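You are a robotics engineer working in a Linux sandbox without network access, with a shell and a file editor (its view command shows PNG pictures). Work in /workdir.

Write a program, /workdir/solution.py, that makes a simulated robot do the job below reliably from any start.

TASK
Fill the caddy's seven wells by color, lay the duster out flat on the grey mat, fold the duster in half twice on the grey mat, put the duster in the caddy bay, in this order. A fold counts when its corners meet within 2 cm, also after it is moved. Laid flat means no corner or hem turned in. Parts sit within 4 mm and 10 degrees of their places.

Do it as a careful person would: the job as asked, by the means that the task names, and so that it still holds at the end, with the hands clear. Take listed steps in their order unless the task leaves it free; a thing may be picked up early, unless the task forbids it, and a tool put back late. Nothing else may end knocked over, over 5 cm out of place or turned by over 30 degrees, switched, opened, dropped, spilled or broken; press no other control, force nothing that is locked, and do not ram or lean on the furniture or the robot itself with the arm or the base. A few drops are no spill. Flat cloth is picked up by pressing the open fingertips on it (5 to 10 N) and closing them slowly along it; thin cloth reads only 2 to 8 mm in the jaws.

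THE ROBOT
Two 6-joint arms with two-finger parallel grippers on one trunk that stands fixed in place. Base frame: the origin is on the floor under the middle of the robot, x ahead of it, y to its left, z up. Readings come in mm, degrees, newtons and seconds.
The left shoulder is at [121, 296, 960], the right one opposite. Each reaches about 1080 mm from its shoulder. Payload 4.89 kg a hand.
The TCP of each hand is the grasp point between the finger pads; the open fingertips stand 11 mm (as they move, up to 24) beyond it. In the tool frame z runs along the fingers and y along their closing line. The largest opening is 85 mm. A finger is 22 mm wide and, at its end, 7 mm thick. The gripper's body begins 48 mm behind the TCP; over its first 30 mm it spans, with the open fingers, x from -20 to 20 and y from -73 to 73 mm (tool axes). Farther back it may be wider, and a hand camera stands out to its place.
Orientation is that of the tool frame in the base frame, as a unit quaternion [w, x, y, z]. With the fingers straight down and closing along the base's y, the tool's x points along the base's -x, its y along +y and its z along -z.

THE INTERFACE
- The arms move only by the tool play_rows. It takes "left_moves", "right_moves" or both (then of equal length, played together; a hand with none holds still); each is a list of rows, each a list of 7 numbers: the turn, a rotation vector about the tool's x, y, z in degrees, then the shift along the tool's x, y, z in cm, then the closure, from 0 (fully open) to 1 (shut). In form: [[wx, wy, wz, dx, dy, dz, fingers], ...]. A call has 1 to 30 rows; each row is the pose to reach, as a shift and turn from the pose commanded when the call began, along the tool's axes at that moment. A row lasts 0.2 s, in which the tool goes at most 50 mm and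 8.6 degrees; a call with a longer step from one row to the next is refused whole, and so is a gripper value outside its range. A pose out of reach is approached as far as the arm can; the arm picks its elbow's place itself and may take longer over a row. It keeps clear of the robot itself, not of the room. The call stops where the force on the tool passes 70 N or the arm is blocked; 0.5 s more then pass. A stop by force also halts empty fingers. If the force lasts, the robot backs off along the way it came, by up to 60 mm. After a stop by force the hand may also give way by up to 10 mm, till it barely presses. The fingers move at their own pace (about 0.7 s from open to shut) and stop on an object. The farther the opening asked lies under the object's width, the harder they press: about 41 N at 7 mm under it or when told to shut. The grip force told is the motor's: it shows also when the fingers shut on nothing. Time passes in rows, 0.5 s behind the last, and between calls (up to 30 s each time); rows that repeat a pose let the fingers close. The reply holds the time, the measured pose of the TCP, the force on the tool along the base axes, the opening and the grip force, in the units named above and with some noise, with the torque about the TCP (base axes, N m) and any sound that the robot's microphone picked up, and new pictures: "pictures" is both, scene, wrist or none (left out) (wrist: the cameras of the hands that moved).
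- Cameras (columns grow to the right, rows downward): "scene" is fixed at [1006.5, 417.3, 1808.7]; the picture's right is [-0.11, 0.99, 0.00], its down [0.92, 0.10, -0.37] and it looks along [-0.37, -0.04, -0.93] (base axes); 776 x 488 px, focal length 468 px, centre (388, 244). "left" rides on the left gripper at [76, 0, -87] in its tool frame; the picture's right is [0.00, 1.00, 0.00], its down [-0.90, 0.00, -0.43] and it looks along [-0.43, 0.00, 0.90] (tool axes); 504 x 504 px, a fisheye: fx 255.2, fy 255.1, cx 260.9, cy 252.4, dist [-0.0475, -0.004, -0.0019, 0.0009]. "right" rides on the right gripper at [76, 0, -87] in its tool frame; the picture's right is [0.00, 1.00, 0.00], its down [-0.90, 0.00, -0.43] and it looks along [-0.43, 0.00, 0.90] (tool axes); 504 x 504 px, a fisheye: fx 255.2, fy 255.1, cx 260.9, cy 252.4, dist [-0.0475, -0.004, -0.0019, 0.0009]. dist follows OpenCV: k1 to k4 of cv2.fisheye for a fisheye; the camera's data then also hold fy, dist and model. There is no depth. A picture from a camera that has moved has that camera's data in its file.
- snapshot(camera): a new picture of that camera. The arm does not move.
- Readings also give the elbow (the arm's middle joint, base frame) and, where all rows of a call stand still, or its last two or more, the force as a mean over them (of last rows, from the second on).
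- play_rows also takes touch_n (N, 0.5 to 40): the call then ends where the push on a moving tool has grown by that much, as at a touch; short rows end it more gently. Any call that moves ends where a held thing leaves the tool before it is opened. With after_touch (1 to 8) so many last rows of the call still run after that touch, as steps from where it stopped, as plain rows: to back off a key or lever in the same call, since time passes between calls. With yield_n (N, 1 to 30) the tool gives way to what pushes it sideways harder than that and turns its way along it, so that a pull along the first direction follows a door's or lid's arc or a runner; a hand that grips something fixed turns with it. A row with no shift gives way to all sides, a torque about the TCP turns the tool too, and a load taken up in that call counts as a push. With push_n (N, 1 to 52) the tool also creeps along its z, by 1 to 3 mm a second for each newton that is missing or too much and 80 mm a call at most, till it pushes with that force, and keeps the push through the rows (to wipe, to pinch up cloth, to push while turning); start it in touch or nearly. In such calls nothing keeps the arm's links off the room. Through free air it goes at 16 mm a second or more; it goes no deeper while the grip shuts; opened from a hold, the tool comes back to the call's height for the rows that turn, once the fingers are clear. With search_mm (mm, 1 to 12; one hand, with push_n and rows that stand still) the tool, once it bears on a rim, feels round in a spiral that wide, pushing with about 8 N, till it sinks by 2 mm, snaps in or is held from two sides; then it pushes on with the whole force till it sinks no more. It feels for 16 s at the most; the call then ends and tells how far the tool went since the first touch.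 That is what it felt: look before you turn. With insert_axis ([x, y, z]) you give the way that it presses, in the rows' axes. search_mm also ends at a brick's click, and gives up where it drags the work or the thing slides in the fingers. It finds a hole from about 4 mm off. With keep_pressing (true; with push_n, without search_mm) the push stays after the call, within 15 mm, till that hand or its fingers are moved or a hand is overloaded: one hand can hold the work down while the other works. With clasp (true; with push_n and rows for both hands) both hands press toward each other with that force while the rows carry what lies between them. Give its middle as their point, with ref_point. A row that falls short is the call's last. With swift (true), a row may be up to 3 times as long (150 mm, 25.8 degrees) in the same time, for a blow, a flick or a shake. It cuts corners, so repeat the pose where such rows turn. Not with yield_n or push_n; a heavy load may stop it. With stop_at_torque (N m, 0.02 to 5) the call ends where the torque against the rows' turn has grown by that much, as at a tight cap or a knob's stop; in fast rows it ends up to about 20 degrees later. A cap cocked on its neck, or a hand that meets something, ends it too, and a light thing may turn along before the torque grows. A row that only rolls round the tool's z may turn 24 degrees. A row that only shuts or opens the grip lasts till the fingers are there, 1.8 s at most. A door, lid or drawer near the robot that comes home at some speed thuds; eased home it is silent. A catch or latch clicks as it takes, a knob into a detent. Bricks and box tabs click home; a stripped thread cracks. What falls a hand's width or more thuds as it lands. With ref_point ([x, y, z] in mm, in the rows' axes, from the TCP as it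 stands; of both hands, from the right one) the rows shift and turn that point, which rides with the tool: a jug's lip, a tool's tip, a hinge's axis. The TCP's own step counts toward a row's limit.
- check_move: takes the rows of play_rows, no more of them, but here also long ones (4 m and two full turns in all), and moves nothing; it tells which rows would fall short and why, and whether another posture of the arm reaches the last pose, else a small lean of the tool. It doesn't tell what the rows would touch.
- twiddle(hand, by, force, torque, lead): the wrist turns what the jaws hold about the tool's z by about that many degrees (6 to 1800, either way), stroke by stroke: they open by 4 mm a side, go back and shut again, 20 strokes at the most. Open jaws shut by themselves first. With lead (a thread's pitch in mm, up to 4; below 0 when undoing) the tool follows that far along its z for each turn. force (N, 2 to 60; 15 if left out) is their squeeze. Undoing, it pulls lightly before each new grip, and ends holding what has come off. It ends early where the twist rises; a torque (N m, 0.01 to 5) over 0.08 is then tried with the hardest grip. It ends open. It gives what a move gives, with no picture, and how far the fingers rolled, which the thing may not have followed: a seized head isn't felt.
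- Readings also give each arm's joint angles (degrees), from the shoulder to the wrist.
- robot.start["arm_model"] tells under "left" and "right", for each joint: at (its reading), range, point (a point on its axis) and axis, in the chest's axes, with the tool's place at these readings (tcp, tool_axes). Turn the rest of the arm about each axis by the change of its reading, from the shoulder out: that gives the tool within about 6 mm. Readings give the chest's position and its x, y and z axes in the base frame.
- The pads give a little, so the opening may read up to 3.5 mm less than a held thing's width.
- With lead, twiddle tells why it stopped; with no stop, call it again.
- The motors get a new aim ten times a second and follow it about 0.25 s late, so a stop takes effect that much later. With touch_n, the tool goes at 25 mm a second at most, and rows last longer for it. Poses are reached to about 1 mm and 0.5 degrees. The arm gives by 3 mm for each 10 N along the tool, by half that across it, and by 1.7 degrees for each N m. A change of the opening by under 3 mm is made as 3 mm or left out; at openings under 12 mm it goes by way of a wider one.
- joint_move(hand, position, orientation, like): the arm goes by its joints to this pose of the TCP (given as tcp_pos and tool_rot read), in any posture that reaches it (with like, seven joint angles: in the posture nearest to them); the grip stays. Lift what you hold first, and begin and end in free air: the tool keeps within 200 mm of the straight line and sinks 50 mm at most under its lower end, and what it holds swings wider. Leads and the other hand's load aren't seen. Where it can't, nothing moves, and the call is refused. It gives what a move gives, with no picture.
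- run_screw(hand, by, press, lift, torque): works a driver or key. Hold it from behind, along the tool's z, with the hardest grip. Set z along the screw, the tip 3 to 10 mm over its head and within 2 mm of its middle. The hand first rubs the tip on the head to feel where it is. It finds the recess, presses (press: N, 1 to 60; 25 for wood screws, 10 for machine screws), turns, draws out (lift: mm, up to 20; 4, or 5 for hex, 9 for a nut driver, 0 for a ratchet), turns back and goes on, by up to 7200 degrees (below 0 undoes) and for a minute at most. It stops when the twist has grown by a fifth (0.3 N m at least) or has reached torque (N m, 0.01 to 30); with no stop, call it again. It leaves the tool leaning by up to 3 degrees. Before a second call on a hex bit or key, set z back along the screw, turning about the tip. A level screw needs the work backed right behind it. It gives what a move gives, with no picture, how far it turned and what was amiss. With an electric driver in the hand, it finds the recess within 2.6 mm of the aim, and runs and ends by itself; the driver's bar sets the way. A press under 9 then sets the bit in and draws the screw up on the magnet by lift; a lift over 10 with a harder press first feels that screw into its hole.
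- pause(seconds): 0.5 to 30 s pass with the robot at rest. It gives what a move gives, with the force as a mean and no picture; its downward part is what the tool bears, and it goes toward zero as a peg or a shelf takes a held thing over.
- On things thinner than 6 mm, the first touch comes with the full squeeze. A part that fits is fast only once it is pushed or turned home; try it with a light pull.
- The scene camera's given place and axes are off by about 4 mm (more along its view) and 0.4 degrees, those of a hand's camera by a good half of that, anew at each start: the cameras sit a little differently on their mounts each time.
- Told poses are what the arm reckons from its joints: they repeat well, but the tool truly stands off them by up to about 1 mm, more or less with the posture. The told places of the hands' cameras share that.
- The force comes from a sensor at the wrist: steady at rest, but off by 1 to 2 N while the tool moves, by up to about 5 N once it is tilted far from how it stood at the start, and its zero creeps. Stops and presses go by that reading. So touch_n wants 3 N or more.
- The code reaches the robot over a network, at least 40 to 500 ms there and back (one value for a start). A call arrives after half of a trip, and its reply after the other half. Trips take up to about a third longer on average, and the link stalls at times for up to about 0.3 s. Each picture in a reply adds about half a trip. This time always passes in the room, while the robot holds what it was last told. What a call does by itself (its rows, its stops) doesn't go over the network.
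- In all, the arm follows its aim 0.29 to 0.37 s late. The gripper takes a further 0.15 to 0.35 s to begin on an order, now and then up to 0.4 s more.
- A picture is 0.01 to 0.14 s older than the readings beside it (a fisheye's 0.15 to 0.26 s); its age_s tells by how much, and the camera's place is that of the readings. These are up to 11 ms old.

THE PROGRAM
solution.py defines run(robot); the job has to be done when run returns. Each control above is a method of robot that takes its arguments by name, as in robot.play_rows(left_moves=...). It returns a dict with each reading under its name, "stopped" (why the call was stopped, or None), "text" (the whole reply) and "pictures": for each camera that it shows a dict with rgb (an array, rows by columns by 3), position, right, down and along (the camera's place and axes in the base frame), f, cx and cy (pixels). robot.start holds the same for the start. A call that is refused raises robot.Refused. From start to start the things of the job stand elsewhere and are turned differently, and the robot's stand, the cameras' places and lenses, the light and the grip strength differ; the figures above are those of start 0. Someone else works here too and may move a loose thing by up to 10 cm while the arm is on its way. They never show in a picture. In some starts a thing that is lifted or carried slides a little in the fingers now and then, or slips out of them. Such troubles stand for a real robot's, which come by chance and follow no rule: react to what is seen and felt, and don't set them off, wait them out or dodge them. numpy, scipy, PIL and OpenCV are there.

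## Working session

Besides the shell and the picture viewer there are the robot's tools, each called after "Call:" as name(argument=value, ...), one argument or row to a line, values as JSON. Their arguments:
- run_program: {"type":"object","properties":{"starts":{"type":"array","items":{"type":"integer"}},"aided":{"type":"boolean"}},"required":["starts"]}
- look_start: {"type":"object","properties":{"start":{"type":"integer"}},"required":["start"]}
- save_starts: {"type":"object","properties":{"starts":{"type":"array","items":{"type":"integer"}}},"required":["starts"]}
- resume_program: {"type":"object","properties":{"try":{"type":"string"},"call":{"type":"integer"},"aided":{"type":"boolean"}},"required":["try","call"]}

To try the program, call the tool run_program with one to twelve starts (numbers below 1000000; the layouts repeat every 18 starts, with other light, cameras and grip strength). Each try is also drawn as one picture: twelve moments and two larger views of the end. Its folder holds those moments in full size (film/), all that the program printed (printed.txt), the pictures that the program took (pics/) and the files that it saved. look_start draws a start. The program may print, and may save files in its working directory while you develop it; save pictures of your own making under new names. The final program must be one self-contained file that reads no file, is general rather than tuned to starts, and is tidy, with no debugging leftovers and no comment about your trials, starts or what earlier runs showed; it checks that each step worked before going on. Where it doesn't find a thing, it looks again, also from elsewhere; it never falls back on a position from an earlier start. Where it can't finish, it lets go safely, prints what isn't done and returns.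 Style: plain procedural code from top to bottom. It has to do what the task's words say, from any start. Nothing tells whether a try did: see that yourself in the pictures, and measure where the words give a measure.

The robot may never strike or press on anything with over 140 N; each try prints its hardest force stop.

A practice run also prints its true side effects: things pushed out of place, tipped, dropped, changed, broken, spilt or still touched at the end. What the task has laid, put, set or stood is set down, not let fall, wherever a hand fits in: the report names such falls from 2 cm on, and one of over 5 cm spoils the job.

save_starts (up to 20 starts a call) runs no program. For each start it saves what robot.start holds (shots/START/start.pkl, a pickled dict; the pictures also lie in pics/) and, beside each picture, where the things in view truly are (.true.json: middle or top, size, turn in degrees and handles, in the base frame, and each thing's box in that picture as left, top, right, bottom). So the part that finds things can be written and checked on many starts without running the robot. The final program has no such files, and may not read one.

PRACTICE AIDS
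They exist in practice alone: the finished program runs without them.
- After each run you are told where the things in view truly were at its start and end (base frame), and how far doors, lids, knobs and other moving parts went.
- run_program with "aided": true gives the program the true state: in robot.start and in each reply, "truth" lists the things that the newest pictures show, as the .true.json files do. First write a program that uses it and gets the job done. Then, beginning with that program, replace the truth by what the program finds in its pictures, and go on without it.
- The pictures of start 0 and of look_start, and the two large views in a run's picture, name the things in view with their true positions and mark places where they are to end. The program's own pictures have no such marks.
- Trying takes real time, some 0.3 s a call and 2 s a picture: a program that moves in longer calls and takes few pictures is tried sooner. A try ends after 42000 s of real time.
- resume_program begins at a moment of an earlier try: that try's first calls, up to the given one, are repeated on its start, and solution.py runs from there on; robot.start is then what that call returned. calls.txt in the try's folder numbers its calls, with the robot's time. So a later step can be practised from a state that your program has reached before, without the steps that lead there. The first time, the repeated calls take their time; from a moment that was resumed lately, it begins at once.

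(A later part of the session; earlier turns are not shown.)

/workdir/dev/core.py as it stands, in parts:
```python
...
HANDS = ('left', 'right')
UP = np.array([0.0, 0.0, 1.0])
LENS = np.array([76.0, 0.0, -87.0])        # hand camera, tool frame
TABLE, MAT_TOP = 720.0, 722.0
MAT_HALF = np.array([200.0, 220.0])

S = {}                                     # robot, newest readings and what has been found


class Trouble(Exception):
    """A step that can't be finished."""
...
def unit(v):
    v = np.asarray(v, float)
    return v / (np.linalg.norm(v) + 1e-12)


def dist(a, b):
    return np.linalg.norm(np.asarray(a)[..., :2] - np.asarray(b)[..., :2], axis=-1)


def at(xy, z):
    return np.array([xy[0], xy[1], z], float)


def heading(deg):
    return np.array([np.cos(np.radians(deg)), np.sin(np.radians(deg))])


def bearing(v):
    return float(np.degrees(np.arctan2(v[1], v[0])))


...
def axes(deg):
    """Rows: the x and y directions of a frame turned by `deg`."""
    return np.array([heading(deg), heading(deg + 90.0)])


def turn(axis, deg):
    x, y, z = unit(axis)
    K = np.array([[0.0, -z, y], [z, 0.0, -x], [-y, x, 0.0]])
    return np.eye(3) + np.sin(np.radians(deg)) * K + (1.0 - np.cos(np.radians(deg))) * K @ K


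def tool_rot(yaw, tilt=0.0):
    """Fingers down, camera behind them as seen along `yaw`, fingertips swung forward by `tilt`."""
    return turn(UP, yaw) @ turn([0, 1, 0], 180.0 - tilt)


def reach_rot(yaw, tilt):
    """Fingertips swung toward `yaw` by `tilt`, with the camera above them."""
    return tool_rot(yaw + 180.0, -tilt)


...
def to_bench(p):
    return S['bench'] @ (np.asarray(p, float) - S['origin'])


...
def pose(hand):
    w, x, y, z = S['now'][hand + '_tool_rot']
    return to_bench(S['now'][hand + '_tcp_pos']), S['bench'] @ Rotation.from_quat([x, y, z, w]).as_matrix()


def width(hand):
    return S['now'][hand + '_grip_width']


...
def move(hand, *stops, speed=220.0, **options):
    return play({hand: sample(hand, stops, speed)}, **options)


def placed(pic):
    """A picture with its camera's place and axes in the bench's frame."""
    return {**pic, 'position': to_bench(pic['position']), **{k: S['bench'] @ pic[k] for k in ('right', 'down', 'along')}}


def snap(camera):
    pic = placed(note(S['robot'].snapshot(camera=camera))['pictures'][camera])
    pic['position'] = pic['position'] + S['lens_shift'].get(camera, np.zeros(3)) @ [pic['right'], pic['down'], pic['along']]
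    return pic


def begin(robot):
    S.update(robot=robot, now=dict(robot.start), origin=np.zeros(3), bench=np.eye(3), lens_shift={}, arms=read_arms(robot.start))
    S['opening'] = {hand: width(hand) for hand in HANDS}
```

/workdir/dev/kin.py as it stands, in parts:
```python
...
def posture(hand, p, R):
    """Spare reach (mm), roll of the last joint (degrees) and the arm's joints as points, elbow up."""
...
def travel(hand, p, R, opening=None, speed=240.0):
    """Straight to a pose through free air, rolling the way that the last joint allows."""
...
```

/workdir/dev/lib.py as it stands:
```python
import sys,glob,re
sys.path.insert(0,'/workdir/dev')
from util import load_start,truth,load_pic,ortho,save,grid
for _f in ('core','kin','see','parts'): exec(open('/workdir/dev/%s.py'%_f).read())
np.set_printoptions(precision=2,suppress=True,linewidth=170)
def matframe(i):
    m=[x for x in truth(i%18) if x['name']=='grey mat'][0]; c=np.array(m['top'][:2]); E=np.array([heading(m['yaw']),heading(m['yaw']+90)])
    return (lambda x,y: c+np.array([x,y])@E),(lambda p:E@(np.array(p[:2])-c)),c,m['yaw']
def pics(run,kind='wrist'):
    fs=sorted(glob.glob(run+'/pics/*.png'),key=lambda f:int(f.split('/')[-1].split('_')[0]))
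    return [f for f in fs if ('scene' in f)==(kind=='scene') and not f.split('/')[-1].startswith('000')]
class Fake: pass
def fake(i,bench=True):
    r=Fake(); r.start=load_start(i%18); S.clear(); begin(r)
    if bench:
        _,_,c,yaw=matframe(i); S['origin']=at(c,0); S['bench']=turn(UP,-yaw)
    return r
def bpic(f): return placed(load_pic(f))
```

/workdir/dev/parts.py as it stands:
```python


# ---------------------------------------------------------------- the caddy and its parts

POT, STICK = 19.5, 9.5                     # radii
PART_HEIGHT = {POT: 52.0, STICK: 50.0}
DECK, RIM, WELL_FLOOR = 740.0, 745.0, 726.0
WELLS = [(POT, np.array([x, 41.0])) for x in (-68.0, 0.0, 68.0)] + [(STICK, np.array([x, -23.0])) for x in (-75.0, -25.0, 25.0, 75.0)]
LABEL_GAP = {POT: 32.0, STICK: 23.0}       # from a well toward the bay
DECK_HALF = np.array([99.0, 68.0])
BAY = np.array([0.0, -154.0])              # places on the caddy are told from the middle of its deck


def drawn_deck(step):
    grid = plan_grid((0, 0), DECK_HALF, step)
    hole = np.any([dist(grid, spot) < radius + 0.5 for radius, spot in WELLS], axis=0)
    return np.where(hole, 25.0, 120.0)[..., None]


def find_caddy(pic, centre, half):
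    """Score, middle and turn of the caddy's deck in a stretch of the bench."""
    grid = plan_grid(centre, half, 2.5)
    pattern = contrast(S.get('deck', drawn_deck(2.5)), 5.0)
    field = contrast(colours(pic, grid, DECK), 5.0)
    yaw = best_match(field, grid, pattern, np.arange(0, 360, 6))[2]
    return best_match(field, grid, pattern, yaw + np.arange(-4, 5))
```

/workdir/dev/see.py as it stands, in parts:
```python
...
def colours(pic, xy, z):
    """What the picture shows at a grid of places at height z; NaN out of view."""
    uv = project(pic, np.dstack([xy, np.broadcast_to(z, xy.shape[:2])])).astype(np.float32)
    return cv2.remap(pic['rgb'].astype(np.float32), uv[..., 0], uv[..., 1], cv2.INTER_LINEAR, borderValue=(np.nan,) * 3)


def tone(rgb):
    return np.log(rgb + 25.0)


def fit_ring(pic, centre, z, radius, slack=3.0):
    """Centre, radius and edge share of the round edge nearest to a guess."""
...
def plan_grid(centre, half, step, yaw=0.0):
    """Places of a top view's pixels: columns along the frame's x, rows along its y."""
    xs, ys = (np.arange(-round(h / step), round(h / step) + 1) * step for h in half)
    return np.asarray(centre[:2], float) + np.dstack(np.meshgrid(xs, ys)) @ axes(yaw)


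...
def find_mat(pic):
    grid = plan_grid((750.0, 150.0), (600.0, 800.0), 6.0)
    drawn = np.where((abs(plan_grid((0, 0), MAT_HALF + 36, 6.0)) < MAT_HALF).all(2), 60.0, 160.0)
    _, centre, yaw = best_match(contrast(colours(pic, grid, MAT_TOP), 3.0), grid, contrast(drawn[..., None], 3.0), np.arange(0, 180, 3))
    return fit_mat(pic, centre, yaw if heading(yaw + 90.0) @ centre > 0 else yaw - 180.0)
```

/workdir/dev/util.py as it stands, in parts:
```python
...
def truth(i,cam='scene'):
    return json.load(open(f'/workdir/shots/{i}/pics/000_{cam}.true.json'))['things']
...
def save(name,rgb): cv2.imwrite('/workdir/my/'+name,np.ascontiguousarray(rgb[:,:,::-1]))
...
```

View /workdir/my/a.png

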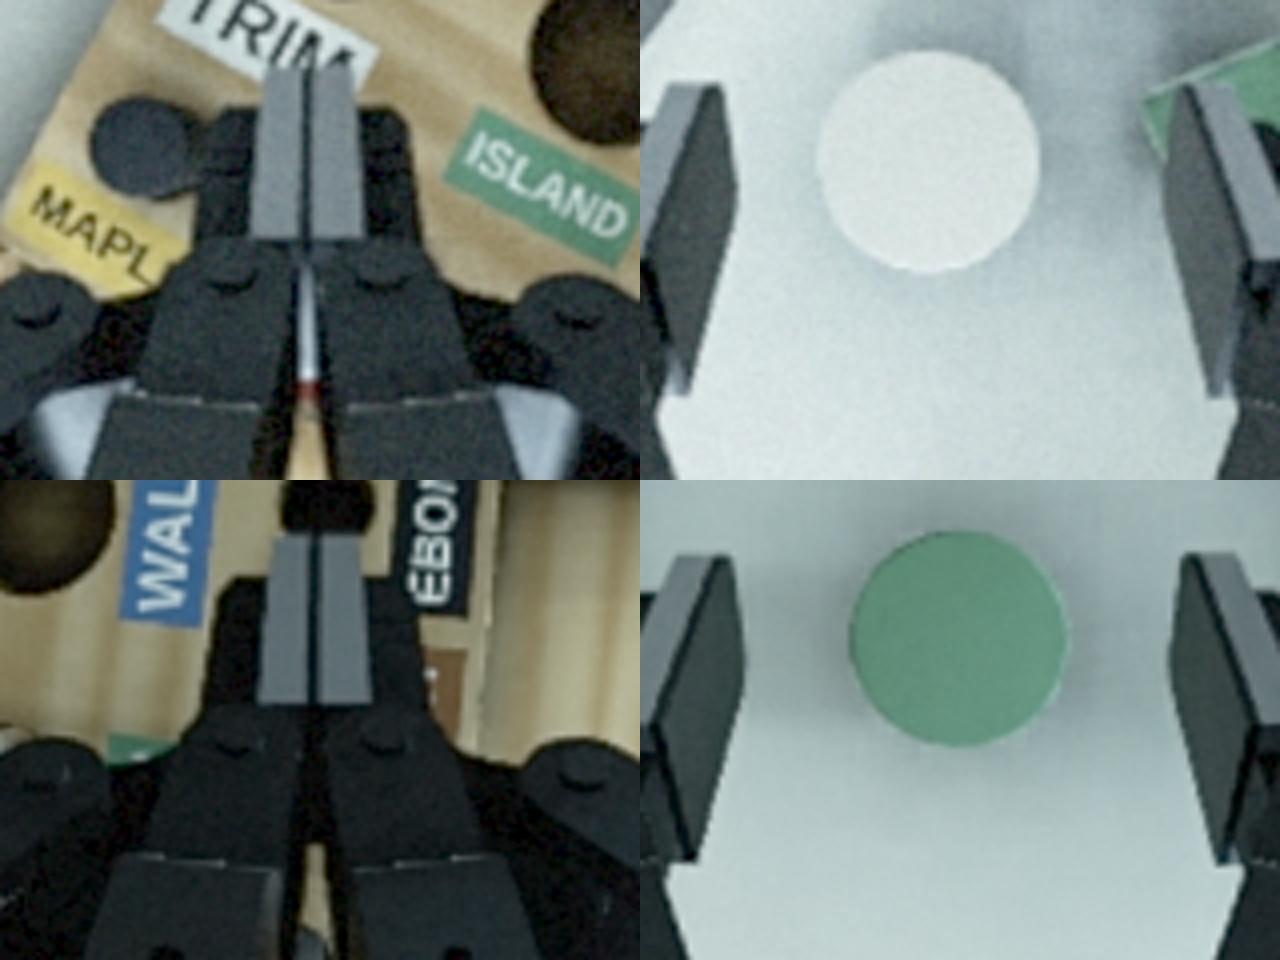

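```bash
cd /workdir/dev; cat >> kin.py <<'E'


def margin(hand, p, R):
    """How far (mm) a pose stays from the arm's limits and from the walls."""
    spare, roll, joints = posture(hand, p, R)
    arm = np.array(joints[1:5])[:, :2] + ARM_RADIUS
    bulk = (p + HAND_BULK @ R.T)[:, :2] + 22.0
    return min(spare - 6.0, 2.0 * (169.0 - abs(roll)), np.min(WALLS - arm), np.min(WALLS - bulk))


def shoulder(hand):
    return to_bench(S['arms'][hand]['base'])


def park(hand):
    """Draws a hand back from the bench, out of the other's way and of the scene camera's view."""
    yaw = 130.0 if hand == 'left' else 90.0
    p = at(shoulder(hand)[:2] + 420.0 * heading(yaw), 1050.0)
    if np.linalg.norm(pose(hand)[0] - p) > 20.0:
        travel(hand, p, tool_rot(yaw))


def look(hand):
    move(hand, (None, None, None, 1))
    return snap(hand)


def look_from(hand, spot, height, opening=None, side=0.0):
    """A picture of the hand's camera from about this place, the camera above the fingers."""
    ahead = bearing(spot[:2] - shoulder(hand)[:2])
    options = []
    for short in (0.0, 60.0, 120.0, 200.0):
        for tilt in (12.0, 24.0):
            for yaw in ahead + np.arange(-90.0, 91.0, 10.0):
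                R = reach_rot(yaw, tilt)
                p = at(spot[:2] - (0.25 * (height - TABLE) + short) * heading(yaw), height) - R @ LENS
                roll = posture(hand, p, R)[1]
                if margin(hand, p, R) > 0 and roll * side >= 0:
                    options.append((short + tilt + abs(yaw - ahead) / 3 + 20 * (roll < 0), p, R))
    if not options:
        raise Trouble('a place on the bench is out of sight')
    travel(hand, *min(options, key=lambda o: o[0])[1:], opening)
    return look(hand)
E
python3 - <<'E'
s=open('/workdir/dev/core.py').read()
s=s.replace("MAT_HALF = np.array([200.0, 220.0])\n","""MAT_HALF = np.array([200.0, 220.0])
WALLS = np.array([715.0, 345.0])           # at the bench's end and behind it, from the mat's middle
ARM_RADIUS = 65.0
HAND_BULK = np.array([[85.0, 0.0, -92.0], [0.0, 62.0, -58.0], [0.0, -62.0, -58.0]])
""")
open('/workdir/dev/core.py','w').write(s)
E
cat >> see.py <<'E'


def without_hand(pic):
    """A hand camera's picture with the rows that show the fingers blanked."""
    rgb = pic['rgb'].astype(np.float32)
    rgb[int(pic['cy']) + 14:] = np.nan
    return {**pic, 'rgb': rgb}


def true_up(hand, pic):
    """Corrects the hand camera's sideways place by the seam between the shut fingers."""
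    p, R = pose(hand)
    across, along = np.meshgrid(np.arange(-12.0, 12.0, 0.1), np.arange(-2.0, 16.0))
    points = p + np.dstack([np.full_like(across, 11.0), across, along]) @ R.T
    profile = ndimage.gaussian_filter1d(tone(colours(pic, points[..., :2], points[..., 2])).mean((0, 2)), 3.0)
    dip = np.minimum(profile[:-50], profile[50:]) - profile[25:-25]
    if dip.max() > 0.12:
        S['lens_shift'][hand] = S['lens_shift'].get(hand, np.zeros(3)) - [across[0, 25 + dip.argmax()], 0.0, 0.0]
    print('true_up', hand, dip.max().round(2), S['lens_shift']) #DBG
E
cat >> parts.py <<'E'


def on_caddy(spot):
    centre, yaw = S['caddy']
    return centre + spot @ axes(yaw)


def caddy_mask(grid, spare):
    centre, yaw = S['caddy']
    local = (grid - centre) @ axes(yaw).T
    return (abs(local[..., 0]) < DECK_HALF[0] + spare) & (local[..., 1] < DECK_HALF[1] + spare) & (local[..., 1] > BAY[1] - DECK_HALF[0] - spare)


def patch_colour(pic, centre, z, half, yaw=0.0):
    return tone(np.nanmedian(colours(pic, plan_grid(centre, half, 1.0, yaw), z), axis=(0, 1)))


def colour_gap(a, b):
    """Difference of two tones, in which light and shade count little."""
    d = a - b
    return np.linalg.norm(d - 0.6 * d.mean(-1, keepdims=True), axis=-1)


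def sight_caddy(hand, spots):
    """Finds the caddy with the hand's camera, looking from one spot after the other."""
    for spot in spots:
        pic = look_from(hand, spot, 990.0, side=S.get('side', 0.0))
        score, centre, yaw = find_caddy(without_hand(pic), spot, (240.0, 240.0))
        print('sight_caddy', round(score, 2), centre, yaw) #DBG
        if score > 0.45:
            S['caddy'] = centre, yaw
            return pic
    raise Trouble('the caddy is not to be seen')


def read_caddy(hand, spots):
    """Measures the empty deck and reads the colour of each well's label."""
    for attempt in range(3):
        pic = sight_caddy(hand, spots)
        rings = [fit_ring(pic, on_caddy(spot), DECK, radius + 0.5, 5.0) for radius, spot in WELLS]
        good = [(ring[0], spot) for ring, (_, spot) in zip(rings, WELLS) if ring[2] > 0.7]
        if len(good) >= 5:
            break
        spots = [S['caddy'][0] + 30.0 * heading(120.0 * attempt), *spots]
    else:
        raise Trouble('the wells are not to be made out')
    seen, drawn = (np.array([complex(*g[k]) for g in good]) for k in (0, 1))
    scale, shift = np.polyfit(drawn, seen, 1)
    S['deck_z'] = pic['position'][2] - (pic['position'][2] - DECK) / abs(scale)
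    S['caddy'] = centre, yaw = np.array([shift.real, shift.imag]), np.degrees(np.angle(scale))
    S['deck'] = np.nan_to_num(colours(pic, plan_grid(centre, DECK_HALF, 2.5, yaw), DECK), nan=120.0)
    S['labels'] = [patch_colour(pic, on_caddy(spot - [0.0, LABEL_GAP[radius]]), DECK, (18.0, 7.0), yaw) for radius, spot in WELLS]
    print('read_caddy', len(good), centre, round(yaw, 2), round(S['deck_z'], 1), (np.exp(S['labels']) - 25).round().tolist()) #DBG


def find_tops(pic, centre, half):
    """Round tops of standing parts outside the caddy: place, radius, colour and how clear each is."""
    grid = plan_grid(centre, half, 1.0)
    view = np.sqrt(colours(pic, grid, TABLE + 51.0))
    known = ndimage.binary_erosion(np.isfinite(view).all(2), iterations=3)
    view = cv2.GaussianBlur(np.nan_to_num(view), (0, 0), 1.2)
    gx, gy = (cv2.Sobel(view, cv2.CV_32F, *d) / 8 for d in ((1, 0), (0, 1)))
    busy = np.minimum(np.sqrt((gx ** 2 + gy ** 2).sum(2)) / 0.15, 1.0)
    tops = []
    for radius in (POT, STICK):
        score = np.zeros(known.shape, np.float32)
        for ray in heading(np.arange(0.0, 360.0, 11.25)).T:
            edge = np.minimum(np.linalg.norm(gx * ray[0] + gy * ray[1], axis=2) / 0.15, 1.0) - np.minimum(np.linalg.norm(gx * ray[1] - gy * ray[0], axis=2) / 0.3, 1.0) / 2
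            score += ndimage.shift(edge * known, -np.round((radius - 0.5) * ray[::-1]), order=0) / 32
        inner = int(1.4 * (radius - 4.5)) | 1
        score -= 0.7 * cv2.blur(busy, (inner, inner)).astype(np.float32)
        score[caddy_mask(grid, 4.0) | ~known] = 0.0
        for spot in zip(*np.nonzero((score > 0.25) & (score == ndimage.maximum_filter(score, int(2 * radius))))):
            tops.append((grid[spot], radius, patch_colour(pic, grid[spot], TABLE + 51.0, (radius / 2, radius / 2)), float(score[spot])))
    return tops


def survey(hand, spot, wanted):
    """Places of the standing parts around a spot, for the wanted wells."""
    pic = look_from(hand, spot, 1090.0, 0.0)
    tops = find_tops(without_hand(pic), spot, (300.0, 260.0))
    tops = [t for t in tops if (t[0] < WALLS).all()]
    cost = np.array([[colour_gap(top[2], S['labels'][k]) - top[3] if top[1] == WELLS[k][0] else 9.0 for top in tops] + [0.0] * len(wanted) for k in wanted])
    print('survey', len(tops), [(wanted[i], tops[j][0].tolist(), round(tops[j][3], 2), round(cost[i, j], 2)) for i, j in zip(*linear_sum_assignment(cost)) if j < len(tops)]) #DBG
    return {wanted[i]: tops[j][0] for i, j in zip(*linear_sum_assignment(cost)) if j < len(tops)}


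def holding_pose(xy, top, R):
    """The TCP's place where the pads hold an upright part just under its top."""
    return at(xy, top - 8.0) - 10.0 * R[:, 2]


def finger_room(xy, yaw, radius, others):
    """Least gap between the opened fingers at a part and its neighbours."""
    gap = 99.0
    for spot, size in others:
        along, across = axes(yaw) @ (spot - xy)
        gap = min(gap, np.hypot(along - np.clip(along, -24.0, 12.0), max(abs(abs(across) - radius - 13.0) - 5.0, 0.0)) - size)
    return gap


def plan_carry(hand, k, xy, others):
    """Headings of the tool at the part and at its well, and the tilt that it keeps between them."""
    radius, well = WELLS[k][0], on_caddy(WELLS[k][1])
    top = TABLE + PART_HEIGHT[radius]
    plans = []
    for tilt in (35.0, 27.0, 43.0):
        best = {}
        for end, spot in enumerate((xy, well)):
            for yaw in np.arange(0.0, 360.0, 6.0):
                R = reach_rot(yaw, tilt)
                p = holding_pose(spot, top, R)
                roll = posture(hand, p, R)[1]
                if abs(roll) < 60.0:
                    continue
                free = min(margin(hand, p + shift, R) for shift in (0.0 * UP, LIFT * UP - end * at(3 * radius * heading(yaw), 0.0)))
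                gap = 99.0 if end else finger_room(xy, yaw, radius, others)
                cost = abs(abs(roll) - 140.0) / 10 + max(0.0, 20.0 - free) + 100 * (free < 0) + 3 * max(0.0, 8.0 - gap) + 50 * (gap < 1)
                key = (end, roll > 0)
                best[key] = min(best.get(key, (np.inf, 0.0)), (cost, yaw))
        plans += [(best[0, side][0] + best[1, side][0] + abs(tilt - 35.0) / 2 + 6 * (not side), best[0, side][1], best[1, side][1], tilt) for side in (True, False)]
    print(' plan', np.round(min(plans), 1)) #DBG
    return min(plans)[1:]


LIFT = 64.0


def pick_part(hand, k, xy, yaw, tilt):
    """Looks at a standing part from close by, grips it and lifts it over the others; tells where it stood."""
    radius = WELLS[k][0]
    top, R = TABLE + PART_HEIGHT[radius], reach_rot(yaw, tilt)
    travel(hand, holding_pose(xy, top, R) + LIFT * UP, R, 2 * radius + 24.0)
    pic = look(hand)
    near = [t for t in find_tops(pic, xy, (45.0, 45.0)) if t[1] == radius and dist(t[0], xy) < 14.0]
    if not near:
        return None
    xy, _, clear = fit_ring(pic, max(near, key=lambda t: t[3])[0], top, radius - 0.5)
    gaps = [colour_gap(patch_colour(pic, xy, top, (radius / 2, radius / 2)), label) + 9 * (well[0] != radius) for well, label in zip(WELLS, S['labels'])]
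    print(' close', xy, round(clear, 2), np.round(gaps, 2)) #DBG
    dbg_part(xy, R) #DBG
    if clear < 0.5 or np.argmin(gaps) != k:
        return None
    p = holding_pose(xy, top, R)
    move(hand, (p + 34.0 * UP, R, 2 * radius + 16.0))
    if move(hand, (p, R), touch_n=6.0):
        move(hand, (None, None, 0.0))
    else:
        move(hand, (None, None, 2 * radius + 16.0))
    move(hand, (p + LIFT * UP, R), speed=110.0)
    return xy if abs(width(hand) - 2 * radius) < 4.0 else None


def seat_part(hand, k, yaw, tilt):
    """Lowers the held part into its well, trying around the aim where it meets the rim."""
    radius, spot = WELLS[k]
    top, R = TABLE + PART_HEIGHT[radius], reach_rot(yaw, tilt)
    for attempt in range(4):
        if not travel(hand, holding_pose(on_caddy(spot) - (10.0 + 2.6 * radius) * heading(yaw), top, R) + LIFT * UP, R, speed=160.0) and width(hand) < radius:
            return False
        pic = look(hand)
        score, centre, turned = find_caddy(without_hand(pic), S['caddy'][0], (230.0, 200.0))
        well, size, clear = fit_ring(pic, centre + spot @ axes(turned), S['deck_z'], radius + 0.5, 5.0)
        print(' well', round(score, 2), centre, turned, well - on_caddy(spot), round(size, 2), round(clear, 2)) #DBG
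        if score > 0.2 and clear > 0.7 and abs(size - radius - 0.4) < 1.0:
            stayed = dist(well, on_caddy(spot)) < 8.0
            turned = S['caddy'][1] if stayed else turned
            S['caddy'] = well - spot @ axes(turned), turned
            if stayed:
                break
        else:
            sight_caddy(hand, [S['caddy'][0]])
    else:
        return False
    for shift in [(0.0, 0.0)] + [r * heading(yaw + a) for r in (1.2, 2.4) for a in (0, 180, 60, 240, 120, 300)]:
        p = holding_pose(well + shift, top, R)
        move(hand, (at(p, pose(hand)[0][2]), R), (p + (RIM - TABLE + 5.0) * UP, R), (None, None, None, 2), speed=120.0)
        if width(hand) < radius:
            return False
        move(hand, (p + 2.0 * UP, R, None, 9), touch_n=4.0)
        print(' peck', np.round(shift, 1), round(pose(hand)[0][2] - p[2] + TABLE, 1), width(hand)) #DBG
        if pose(hand)[0][2] - p[2] < WELL_FLOOR - TABLE + 9.0:
            move(hand, (None, None, 2 * radius + 14.0, 3))
            move(hand, (p + LIFT * UP, R), speed=110.0)
            return True
        move(hand, (at(pose(hand)[0], p[2] + RIM - TABLE + 5.0), R))
    return False
E
cat > dbg.py <<'E'


import time
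def tr(name):
    return [x for x in S['now'].get('truth') or [] if x['name'] in name]
def dbg_part(xy,R):
    T=[to_bench(x['centre'])[:2] for x in tr(('paint pot','wax stick'))]
    if T:
        d=xy-min(T,key=lambda t:dist(t,xy)); print('  seen-true along,left',(axes(bearing(R[:,2]))@d).round(1))
def dbg_parts():
    S['now'].update(truth=S['robot'].snapshot(camera='scene').get('truth'))
    print('  parts',[(int(x['size'][0]),to_bench(x['centre']).round().astype(int).tolist(),x['tilt']) for x in tr(('paint pot','wax stick'))])
np.set_printoptions(precision=2,suppress=True,linewidth=170,legacy='1.25')
E
cat > e3.py <<'E'


def run(robot):
    begin(robot)
    centre,yaw,q=find_mat(placed(robot.start['pictures']['scene']))
    S['origin']=at(centre,0); S['bench']=turn(UP,-yaw)
    _,c,cy=find_caddy(placed(robot.start['pictures']['scene']),(0,50),(750,330))
    hand=min(HANDS,key=lambda h:dist(shoulder(h),c))
    park('left' if hand=='right' else 'right')
    true_up(hand,look_from(hand,c,990.0,0.0))
    read_caddy(hand,[c])
    spot=on_caddy(np.array([-180.,120.]))
    wanted=list(range(7))
    found=survey(hand,spot,wanted)
    n=0
    while found:
        k=min(found,key=lambda k:dist(found[k],shoulder(hand))); xy=found.pop(k); n+=1
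        a,b,t=plan_carry(hand,k,xy,[(v,WELLS[j][0]) for j,v in found.items()])
        if pick_part(hand,k,xy,a,t) is None:
            print('LOST pick',n,k,xy,pose(hand)[0],width(hand)); look(hand); dbg_parts(); look_from(hand,xy,1000.,0.); continue
        if not seat_part(hand,k,b,t):
            print('LOST seat',n,k,pose(hand)[0],width(hand)); look(hand); dbg_parts()
    look_from(hand,S['caddy'][0],990.,0.); dbg_parts()
E
cat > mk.sh <<'E'
cd /workdir/dev; cat core.py kin.py see.py parts.py "$@" > ../solution.py; python3 -m py_compile ../solution.py
E
sh mk.sh dbg.py e3.py
```

```text
(no output)
```

Call:
run_program(
  starts=[0,3],
  aided=true,
)

```text
start 0: the program ran to its end; ended at 124 s after 84 calls; force stops 0; side effects: none; picture: runs/019_start0/film.png
truly, at the start (base frame, mm): paint pot middle [902.0, 544.0, 746.0], turned -174.0 degrees; paint pot middle [1018.0, 430.0, 746.0], turned 88.0 degrees; paint pot middle [834.0, 450.0, 746.0], turned -53.0 degrees; wax stick middle [976.0, 555.0, 745.0], turned -111.0 degrees; wax stick middle [899.0, 426.0, 745.0], turned 79.0 degrees; wax stick middle [957.0, 597.0, 745.0], turned 116.0 degrees; wax stick middle [907.0, 341.0, 745.0], turned 9.0 degrees; duster middle [750.0, 270.0, 736.0], its own corners [[678.0, 295.0, 721.0], [650.0, 208.0, 721.0], [849.0, 327.0, 722.0], [785.0, 398.0, 722.0]], 35% lying open; grey mat top [582.0, 547.0, 722.0], turned -45.0 degrees; caddy bay top [862.0, 108.0, 726.0], turned -45.0 degrees
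truly, at the end (base frame, mm): paint pot middle [951.0, 293.0, 752.0], turned 168.0 degrees; paint pot middle [999.0, 245.0, 752.0], turned 76.0 degrees; paint pot middle [1047.0, 197.0, 752.0], turned -65.0 degrees; wax stick middle [902.0, 253.0, 751.0], turned -141.0 degrees; wax stick middle [935.0, 218.0, 751.0], turned 61.0 degrees; wax stick middle [957.0, 597.0, 745.0], turned 116.0 degrees; wax stick middle [907.0, 341.0, 745.0], turned 9.0 degrees; duster middle [750.0, 270.0, 736.0], its own corners [[678.0, 295.0, 721.0], [650.0, 208.0, 721.0], [849.0, 327.0, 722.0], [785.0, 398.0, 722.0]], 35% lying open; grey mat top [582.0, 547.0, 722.0], turned -45.0 degrees; caddy bay top [862.0, 108.0, 726.0], turned -45.0 degrees; touch-up caddy middle [906.0, 152.0, 738.0], turned -45.0 degrees
true_up left 0.94 {'left': array([2.4, 0. , 0. ])}
sight_caddy 0.86 [500.  40.] 0.0
read_caddy 6 [501.12  39.03] -0.1 737.9 [[137.0, 156.0, 155.0], [74.0, 125.0, 104.0], [57.0, 93.0, 128.0], [170.0, 163.0, 85.0], [112.0, 61.0, 52.0], [73.0, 61.0, 39.0], [30.0, 40.0, 42.0]]
survey 42 [(0, [224.3274750471607, 220.33574497899127], 0.69, -0.49), (1, [383.3274750471607, 221.33574497899127], 0.62, -0.48), (2, [240.3274750471607, 108.33574497899127], 0.69, -0.5), (3, [267.3274750471607, 277.3357449789913], 0.37, -0.24), (4, [302.3274750471607, 136.33574497899127], 0.25, -0.04)]
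 plan [ 0.8 18.   6.  35. ]
 close [242.84 109.67] 1.0 [ 0.61  0.47  0.18 10.06 10.06  9.97  9.66]
  seen-true along,left [ 2.  -0.2]
 well 0.28 [503.62  39.03] 0.0 [3.08 0.5 ] 19.69 0.93
 peck [0. 0.] 725.4 38.8
 plan [ 0.4 18.   0.  35. ]
 close [307.   138.43] 1.0 [ 9.86  9.91 10.06  0.64  0.21  0.37  0.77]
  seen-true along,left [ 3.1 -0.7]
 well 0.41 [504.21  39.53] 0.0 [ 0.2  -0.59] 10.02 1.0
 peck [0. 0.] 725.3 19.2
 plan [ 0.1 24.   6.  35. ]
 close [225.84 224.55] 1.0 [0.19 0.48 0.62 9.55 9.77 9.8  9.91]
  seen-true along,left [ 3.1 -0.6]
 well 0.68 [504.41  38.94] 0.0 [0.79 0.77] 19.77 1.0
 peck [0. 0.] 727.1 38.8
 plan [ 3.3 36.   6.  35. ]
 close [270.29 284.4 ] 0.9 [9.61 9.68 9.96 0.13 0.46 0.44 0.86]
  seen-true along,left [ 2.6 -1.3]
 well 0.49 [502.7   39.71] 0.0 [-0.49 -0.21] 10.12 0.92
 peck [0. 0.] 726.1 18.8
 plan [ 0.6 12.   0.  35. ]
 close [387.69 225.03] 1.0 [0.49 0.19 0.36 9.7  9.74 9.56 9.38]
  seen-true along,left [ 2.3 -0.4]
 well 0.41 [504.71  39.5 ] 0.0 [-0.19 -0.6 ] 19.68 0.94
 peck [0. 0.] 725.9 38.8
  parts [(39, [435, 81, 752], 0), (39, [502, 80, 752], 0), (39, [570, 80, 752], 0), (19, [428, 18, 751], 0), (19, [476, 16, 751], 0), (19, [224, 300, 745], 0), (19, [370, 84, 745], 0)]

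start 3: the program ran to its end; ended at 143 s after 96 calls; force stops 0; side effects: none; picture: runs/019_start3/film.png
truly, at the start (base frame, mm): paint pot middle [931.0, -249.0, 746.0], turned -151.0 degrees; paint pot middle [926.0, -325.0, 746.0], turned 73.0 degrees; paint pot middle [1018.0, -252.0, 746.0], turned 13.0 degrees; wax stick middle [869.0, -263.0, 745.0], turned -116.0 degrees; wax stick middle [827.0, -264.0, 745.0], turned -18.0 degrees; wax stick middle [1026.0, -364.0, 745.0], turned 45.0 degrees; wax stick middle [830.0, -346.0, 745.0], turned -105.0 degrees; duster middle [654.0, -272.0, 735.0], its own corners [[638.0, -208.0, 721.0], [557.0, -256.0, 721.0], [773.0, -309.0, 721.0], [727.0, -180.0, 722.0]], 32% lying open; grey mat top [798.0, 25.0, 722.0], turned -90.0 degrees; caddy bay top [686.0, -483.0, 726.0], turned -90.0 degrees; touch-up caddy middle [748.0, -483.0, 738.0], turned -90.0 degrees
truly, at the end (base frame, mm): paint pot middle [881.0, -414.0, 752.0], turned -164.0 degrees; paint pot middle [880.0, -481.0, 752.0], turned 62.0 degrees; paint pot middle [881.0, -550.0, 752.0], turned -11.0 degrees; wax stick middle [817.0, -408.0, 751.0], turned -128.0 degrees; wax stick middle [817.0, -458.0, 751.0], turned -37.0 degrees; wax stick middle [1026.0, -364.0, 745.0], turned 45.0 degrees; wax stick middle [830.0, -346.0, 745.0], turned -105.0 degrees; duster middle [654.0, -272.0, 735.0], its own corners [[638.0, -208.0, 721.0], [557.0, -256.0, 721.0], [773.0, -309.0, 721.0], [727.0, -180.0, 722.0]], 32% lying open; grey mat top [798.0, 25.0, 722.0], turned -90.0 degrees; caddy bay top [686.0, -483.0, 726.0], turned -90.0 degrees; touch-up caddy middle [748.0, -483.0, 738.0], turned -90.0 degrees
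true_up right 0.71 {'right': array([1.7, 0. , 0. ])}
sight_caddy 0.92 [510.  40.] 0.0
read_caddy 7 [509.35  40.6 ] -0.35 740.4 [[148.0, 164.0, 164.0], [92.0, 143.0, 121.0], [75.0, 112.0, 149.0], [169.0, 160.0, 86.0], [126.0, 69.0, 61.0], [92.0, 74.0, 51.0], [45.0, 55.0, 60.0]]
survey 33 [(0, [276.08368172306734, 131.69034060568555], 0.64, -0.43), (1, [352.08368172306734, 125.69034060568555], 0.55, -0.47), (2, [278.08368172306734, 218.69034060568555], 0.48, -0.27), (3, [290.08368172306734, 71.69034060568555], 0.46, -0.37), (4, [291.08368172306734, 31.69034060568555], 0.27, -0.11), (6, [599.0836817230673, 283.69034060568555], 0.31, -0.06)]
 plan [ 0.4 54.  42.  35. ]
 close [292.35  31.91] 1.0 [9.78 9.86 9.99 0.53 0.18 0.36 0.76]
  seen-true along,left [1.6 0.8]
 well 0.72 [511.85  43.1 ] 0.0 [2.29 1.96] 9.6 0.85
 peck [0. 0.] 726.1 18.8
 plan [ 0.2 54.  42.  35. ]
 close [292.03  73.57] 0.88 [9.52 9.62 9.87 0.13 0.53 0.52 0.85]
  seen-true along,left [1.6 0.2]
 well 0.81 [511.64  42.55] 0.0 [-0.15  0.01] 9.76 0.97
 peck [0. 0.] 745.4 18.8
 peck [0.9 0.8] 727.4 18.8
 plan [ 0.2 48.  36.  35. ]
 close [354.26 130.64] 0.93 [0.35 0.09 0.31 9.61 9.74 9.59 9.44]
  seen-true along,left [1.8 0.6]
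 well 0.51 [511.48  42.56] 0.0 [-0.26  0.22] 19.44 0.97
 peck [0. 0.] 726.1 38.8
 plan [ 0.1 54.  42.  35. ]
 close [278.35 135.2 ] 0.92 [0.17 0.4  0.52 9.54 9.71 9.7  9.76]
  seen-true along,left [ 1.3 -0.1]
 well 0.61 [511.23  42.79] 0.0 [-0.09 -0.12] 19.52 0.94
 peck [0. 0.] 726.2 38.8
 plan [ 0.5 54.  30.  35. ]
 close [281.33 222.46] 1.0 [ 0.64  0.52  0.26 10.06 10.04  9.93  9.56]
  seen-true along,left [1.3 0.4]
 well 0.2 [511.14  42.67] 0.0 [0.34 0.39] 19.48 0.9
 peck [0. 0.] 725.6 38.8
 plan [16.5 54.  30.  43. ]
LOST pick 6 6 [599.08 283.69] [595.15 277.55 834.  ] 43.5
  parts [(39, [442, 84, 752], 0), (39, [509, 82, 752], 0), (39, [578, 83, 752], 0), (19, [436, 20, 751], 0), (19, [486, 19, 751], 0), (19, [393, 229, 745], 0), (19, [374, 33, 745], 0)]
  parts [(39, [442, 84, 752], 0), (39, [509, 82, 752], 0), (39, [578, 83, 752], 0), (19, [436, 20, 751], 0), (19, [486, 19, 751], 0), (19, [393, 229, 745], 0), (19, [374, 33, 745], 0)]
```

```bash
cd /workdir/dev; cat > /tmp/v7.py <<'E'
exec(open('/workdir/dev/lib.py').read())
ims=[]
for run,i in (('019_start0',0),('019_start3',3)):
    fake(i); p=bpic(pics('/workdir/runs/'+run)[2])
    print(p['position'])
    v=np.nan_to_num(colours(without_hand(p),plan_grid((330,160),(220,190),0.6),771))
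    ims.append(v[::-1].astype(np.uint8))
save('a.png',grid(ims,2))
E
python3 /tmp/v7.py
```

```text
[ 263.26   95.25 1090.3 ]
[ 306.6   70.5 1089.7]
```

View /workdir/my/a.png

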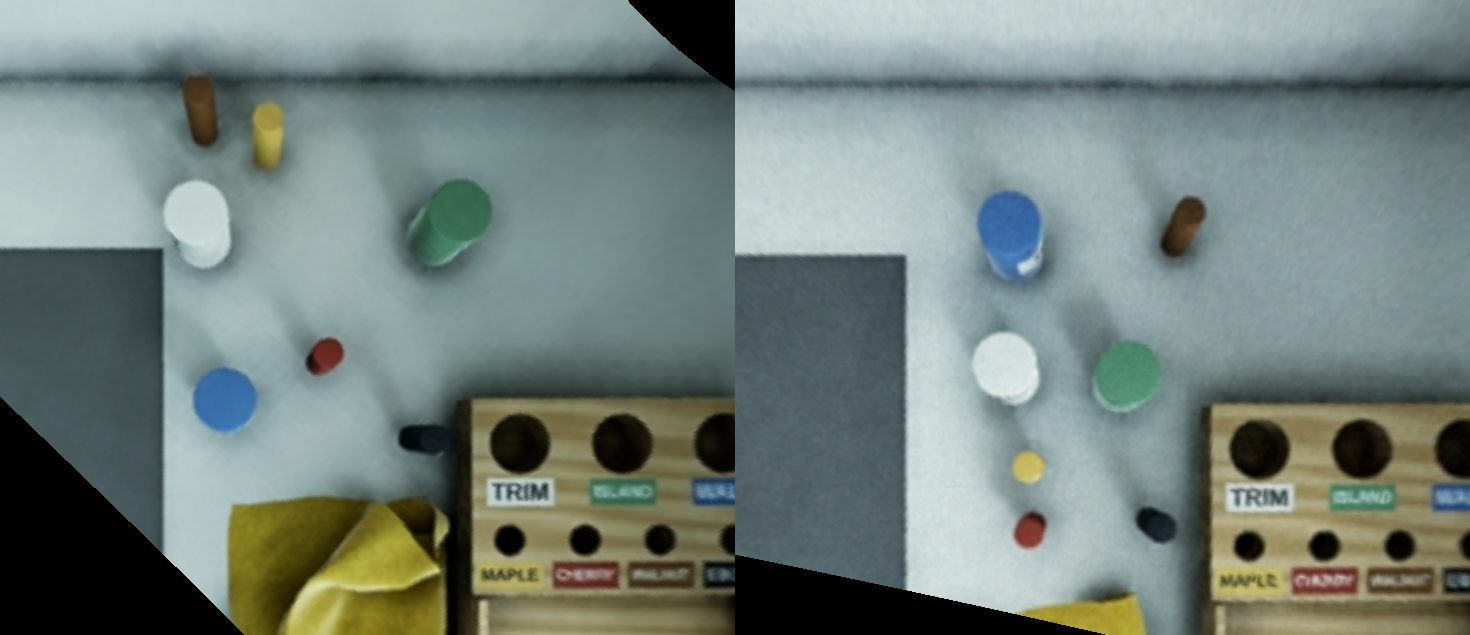

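```bash
cd /workdir/dev; python3 - <<'E'
s=open('parts.py').read()
a=s.index('def find_tops'); b=s.index('def holding_pose')
new='''def outline(pic, centre, axis, radius):
    """Points just inside and just outside a part's outline, as the camera casts it on the level of its middle."""
    side = unit(np.cross(axis, [0.3, 0.5, 0.8]))
    ring = radius * heading(np.arange(0.0, 360.0, 15.0)).T @ [side, np.cross(axis, side)]
    rays = centre - pic['position'] + np.concatenate([ring + axis * PART_HEIGHT[radius] / 2, ring - axis * PART_HEIGHT[radius] / 2])
    cast = rays[:, :2] / rays[:, 2:] * (centre - pic['position'])[2] + (pic['position'] - centre)[:2]
    hull = cv2.convexHull(np.float32(cast))[:, 0]
    hull = np.vstack([hull, hull[:1]])
    run = np.r_[0.0, np.cumsum(dist(hull[1:], hull[:-1]))]
    points = np.column_stack([np.interp(np.arange(32) / 32 * run[-1], run, c) for c in hull.T])
    outward = (np.roll(points, -1, 0) - np.roll(points, 1, 0))[:, ::-1] * [1.0, -1.0]
    outward /= np.linalg.norm(outward, axis=1, keepdims=True)
    return np.concatenate([points - 3.5 * outward, points + 2.5 * outward])


def outline_fit(pic, spots, z, axis, radius):
    """How well a part's outline fits at each of some close places, and the colour inside it."""
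    shape = outline(pic, at(spots.mean(0), z), axis, radius)
    seen = tone(colours(pic, spots[:, None] + np.concatenate([shape, 0.4 * shape[:32:2]]), z))
    own = np.median(np.nan_to_num(np.concatenate([seen[:, :32:2], seen[:, 64:]], 1)), 1)
    gaps = colour_gap(seen, own[:, None])
    step = np.nan_to_num((gaps[:, 32:64] - gaps[:, :32]) / (0.07 + 0.5 * np.median(np.nan_to_num(gaps[:, 32:64]), 1, keepdims=True)))
    return np.clip(step, -1.0, 1.0).mean(1), own


def find_parts(pic, centre, half, radius, lying, level=TABLE):
    """Likely parts of one size in a stretch of the bench: fit, place, colour and the bearing of a lying one."""
    z = level + (radius if lying else PART_HEIGHT[radius] / 2)
    axis = lambda yaw: at(heading(yaw), 0.0) if lying else UP
    found = []
    for tile in plan_grid(centre, half, 39.0).reshape(-1, 2):
        spots = plan_grid(tile, (18.0, 18.0), 3.0).reshape(-1, 2)
        for yaw in range(0, 180, 15) if lying else [0]:
            fit, own = outline_fit(pic, spots, z, axis(yaw), radius)
            found.append((fit.max(), spots[fit.argmax()], yaw))
    parts = []
    for rough, spot, yaw in sorted(found, key=lambda f: -f[0]):
        if rough > 0.3 and (spot < WALLS - radius + 8.0).all() and all(dist(spot, part[1]) > 1.5 * radius for part in parts):
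            spots = plan_grid(spot, (4.0, 4.0), 1.0).reshape(-1, 2)
            fits = [(*outline_fit(pic, spots, z, axis(a), radius), a) for a in (yaw + np.arange(-10, 11, 2.5) if lying else [0])]
            fit, own, yaw = max(fits, key=lambda f: f[0].max())
            parts.append((float(fit.max()), spots[fit.argmax()], own[fit.argmax()], yaw))
    return parts


def survey(hand, spot, wanted):
    """Places of the standing parts around a spot, for the wanted wells."""
    pic = without_hand(look_from(hand, spot, 1090.0, 0.0))
    return standing_parts(pic, spot, wanted)


def standing_parts(pic, spot, wanted):
    seen = [(radius, *part) for radius in {WELLS[k][0] for k in wanted} for part in find_parts(pic, spot, (280.0, 240.0), radius, False)
            if not caddy_mask(part[1], 0.0)]
    cost = np.array([[colour_gap(own, S['labels'][k]) + 0.1 - fit if radius == WELLS[k][0] else 9.0 for radius, fit, _, own, _ in seen] + [0.0] * len(wanted) for k in wanted])
    print('survey', len(seen), [(wanted[i], seen[j][2].round().tolist(), round(seen[j][1], 2), round(cost[i, j], 2), round(np.sort(cost[i])[1], 2)) for i, j in zip(*linear_sum_assignment(cost)) if j < len(seen)]) #DBG
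    return {wanted[i]: seen[j][2] for i, j in zip(*linear_sum_assignment(cost)) if j < len(seen)}


'''
s=s[:a]+new+s[b:]
s=s.replace('''    near = [t for t in find_tops(pic, xy, (45.0, 45.0)) if t[1] == radius and dist(t[0], xy) < 14.0]
    if not near:
        return None
    xy, _, clear = fit_ring(pic, max(near, key=lambda t: t[3])[0], top, radius - 0.5)
''','''    xy, size, clear = fit_ring(pic, xy, top, radius - 0.5, 7.0)
''').replace("if clear < 0.5 or np.argmin","if clear < 0.6 or abs(size - radius + 0.5) > 1.0 or np.argmin").replace("print(' close', xy, round(clear, 2)","print(' close', xy, round(size, 1), round(clear, 2)")
open('parts.py','w').write(s)
E
cat > /tmp/v7.py <<'E'
exec(open('/workdir/dev/lib.py').read())
import time
np.set_printoptions(legacy='1.25')
for run,i in (('019_start0',0),('019_start3',3)):
    fake(i); fs=pics('/workdir/runs/'+run)
    p=bpic(fs[1]); S['caddy']=find_caddy(p,(500,40),(50,50))[1:]
    S['labels']=[patch_colour(p,on_caddy(spot-[0,LABEL_GAP[r]]),DECK,(18,7)) for r,spot in WELLS]
    t=time.time(); standing_parts(without_hand(bpic(fs[2])),(330,160),list(range(7))); print(time.time()-t)
    print([to_bench(x['centre'])[:2].round().tolist() for x in truth(i) if x['name'] in('paint pot','wax stick')])
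E
python3 /tmp/v7.py
```

```text
survey 93 [(0, [228.0, 224.0], 0.96, -0.66, -0.42), (1, [386.0, 224.0], 0.61, -0.39, -0.39), (2, [243.0, 109.0], 1.0, -0.72, -0.21), (3, [271.0, 282.0], 0.97, -0.76, -0.39), (4, [309.0, 139.0], 0.98, -0.73, -0.64), (5, [227.0, 297.0], 1.0, -0.8, -0.54), (6, [369.0, 88.0], 0.82, -0.55, -0.29)]
0.8172037601470947
[[228.0, 224.0], [391.0, 226.0], [247.0, 110.0], [273.0, 284.0], [310.0, 139.0], [230.0, 301.0], [375.0, 84.0]]
survey 79 [(0, [272.0, 132.0], 0.95, -0.64, -0.49), (1, [347.0, 129.0], 0.84, -0.69, -0.41), (2, [276.0, 218.0], 0.75, -0.5, -0.44), (3, [284.0, 69.0], 1.0, -0.81, -0.34), (4, [284.0, 29.0], 0.98, -0.72, -0.53), (5, [384.0, 224.0], 0.96, -0.65, -0.54), (6, [366.0, 35.0], 1.0, -0.64, -0.35)]
0.8019490242004395
[[274.0, 133.0], [350.0, 128.0], [277.0, 220.0], [288.0, 71.0], [289.0, 29.0], [389.0, 228.0], [371.0, 32.0]]
```

```bash
cd /workdir/dev; sed -i 's/colour_gap(own, S\[.labels.\]\[k\]) + 0.1 - fit/1.5 * colour_gap(own, S["labels"][k]) - fit/; s/(0.07 + 0.5 \* np.median/(0.1 + 0.4 * np.median/' parts.py; sed -i "s/S\[\"labels\"\]/S['labels']/" parts.py; python3 /tmp/v7.py | grep survey; sh mk.sh dbg.py e3.py
```

```text
survey 77 [(0, [228.0, 224.0], 0.95, -0.66, -0.48), (1, [386.0, 224.0], 0.6, -0.43, -0.32), (2, [243.0, 109.0], 1.0, -0.73, -0.07), (3, [271.0, 283.0], 0.99, -0.81, -0.43), (4, [309.0, 139.0], 0.99, -0.77, -0.61), (5, [227.0, 296.0], 1.0, -0.86, -0.48), (6, [371.0, 89.0], 0.83, -0.59, -0.26)]
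survey 64 [(0, [272.0, 132.0], 0.95, -0.64, -0.54), (1, [347.0, 129.0], 0.81, -0.73, -0.29), (2, [276.0, 218.0], 0.75, -0.52, -0.36), (3, [283.0, 69.0], 1.0, -0.86, -0.19), (4, [284.0, 29.0], 1.0, -0.76, -0.48), (5, [384.0, 224.0], 0.98, -0.66, -0.48), (6, [366.0, 35.0], 1.0, -0.62, -0.33)]
```

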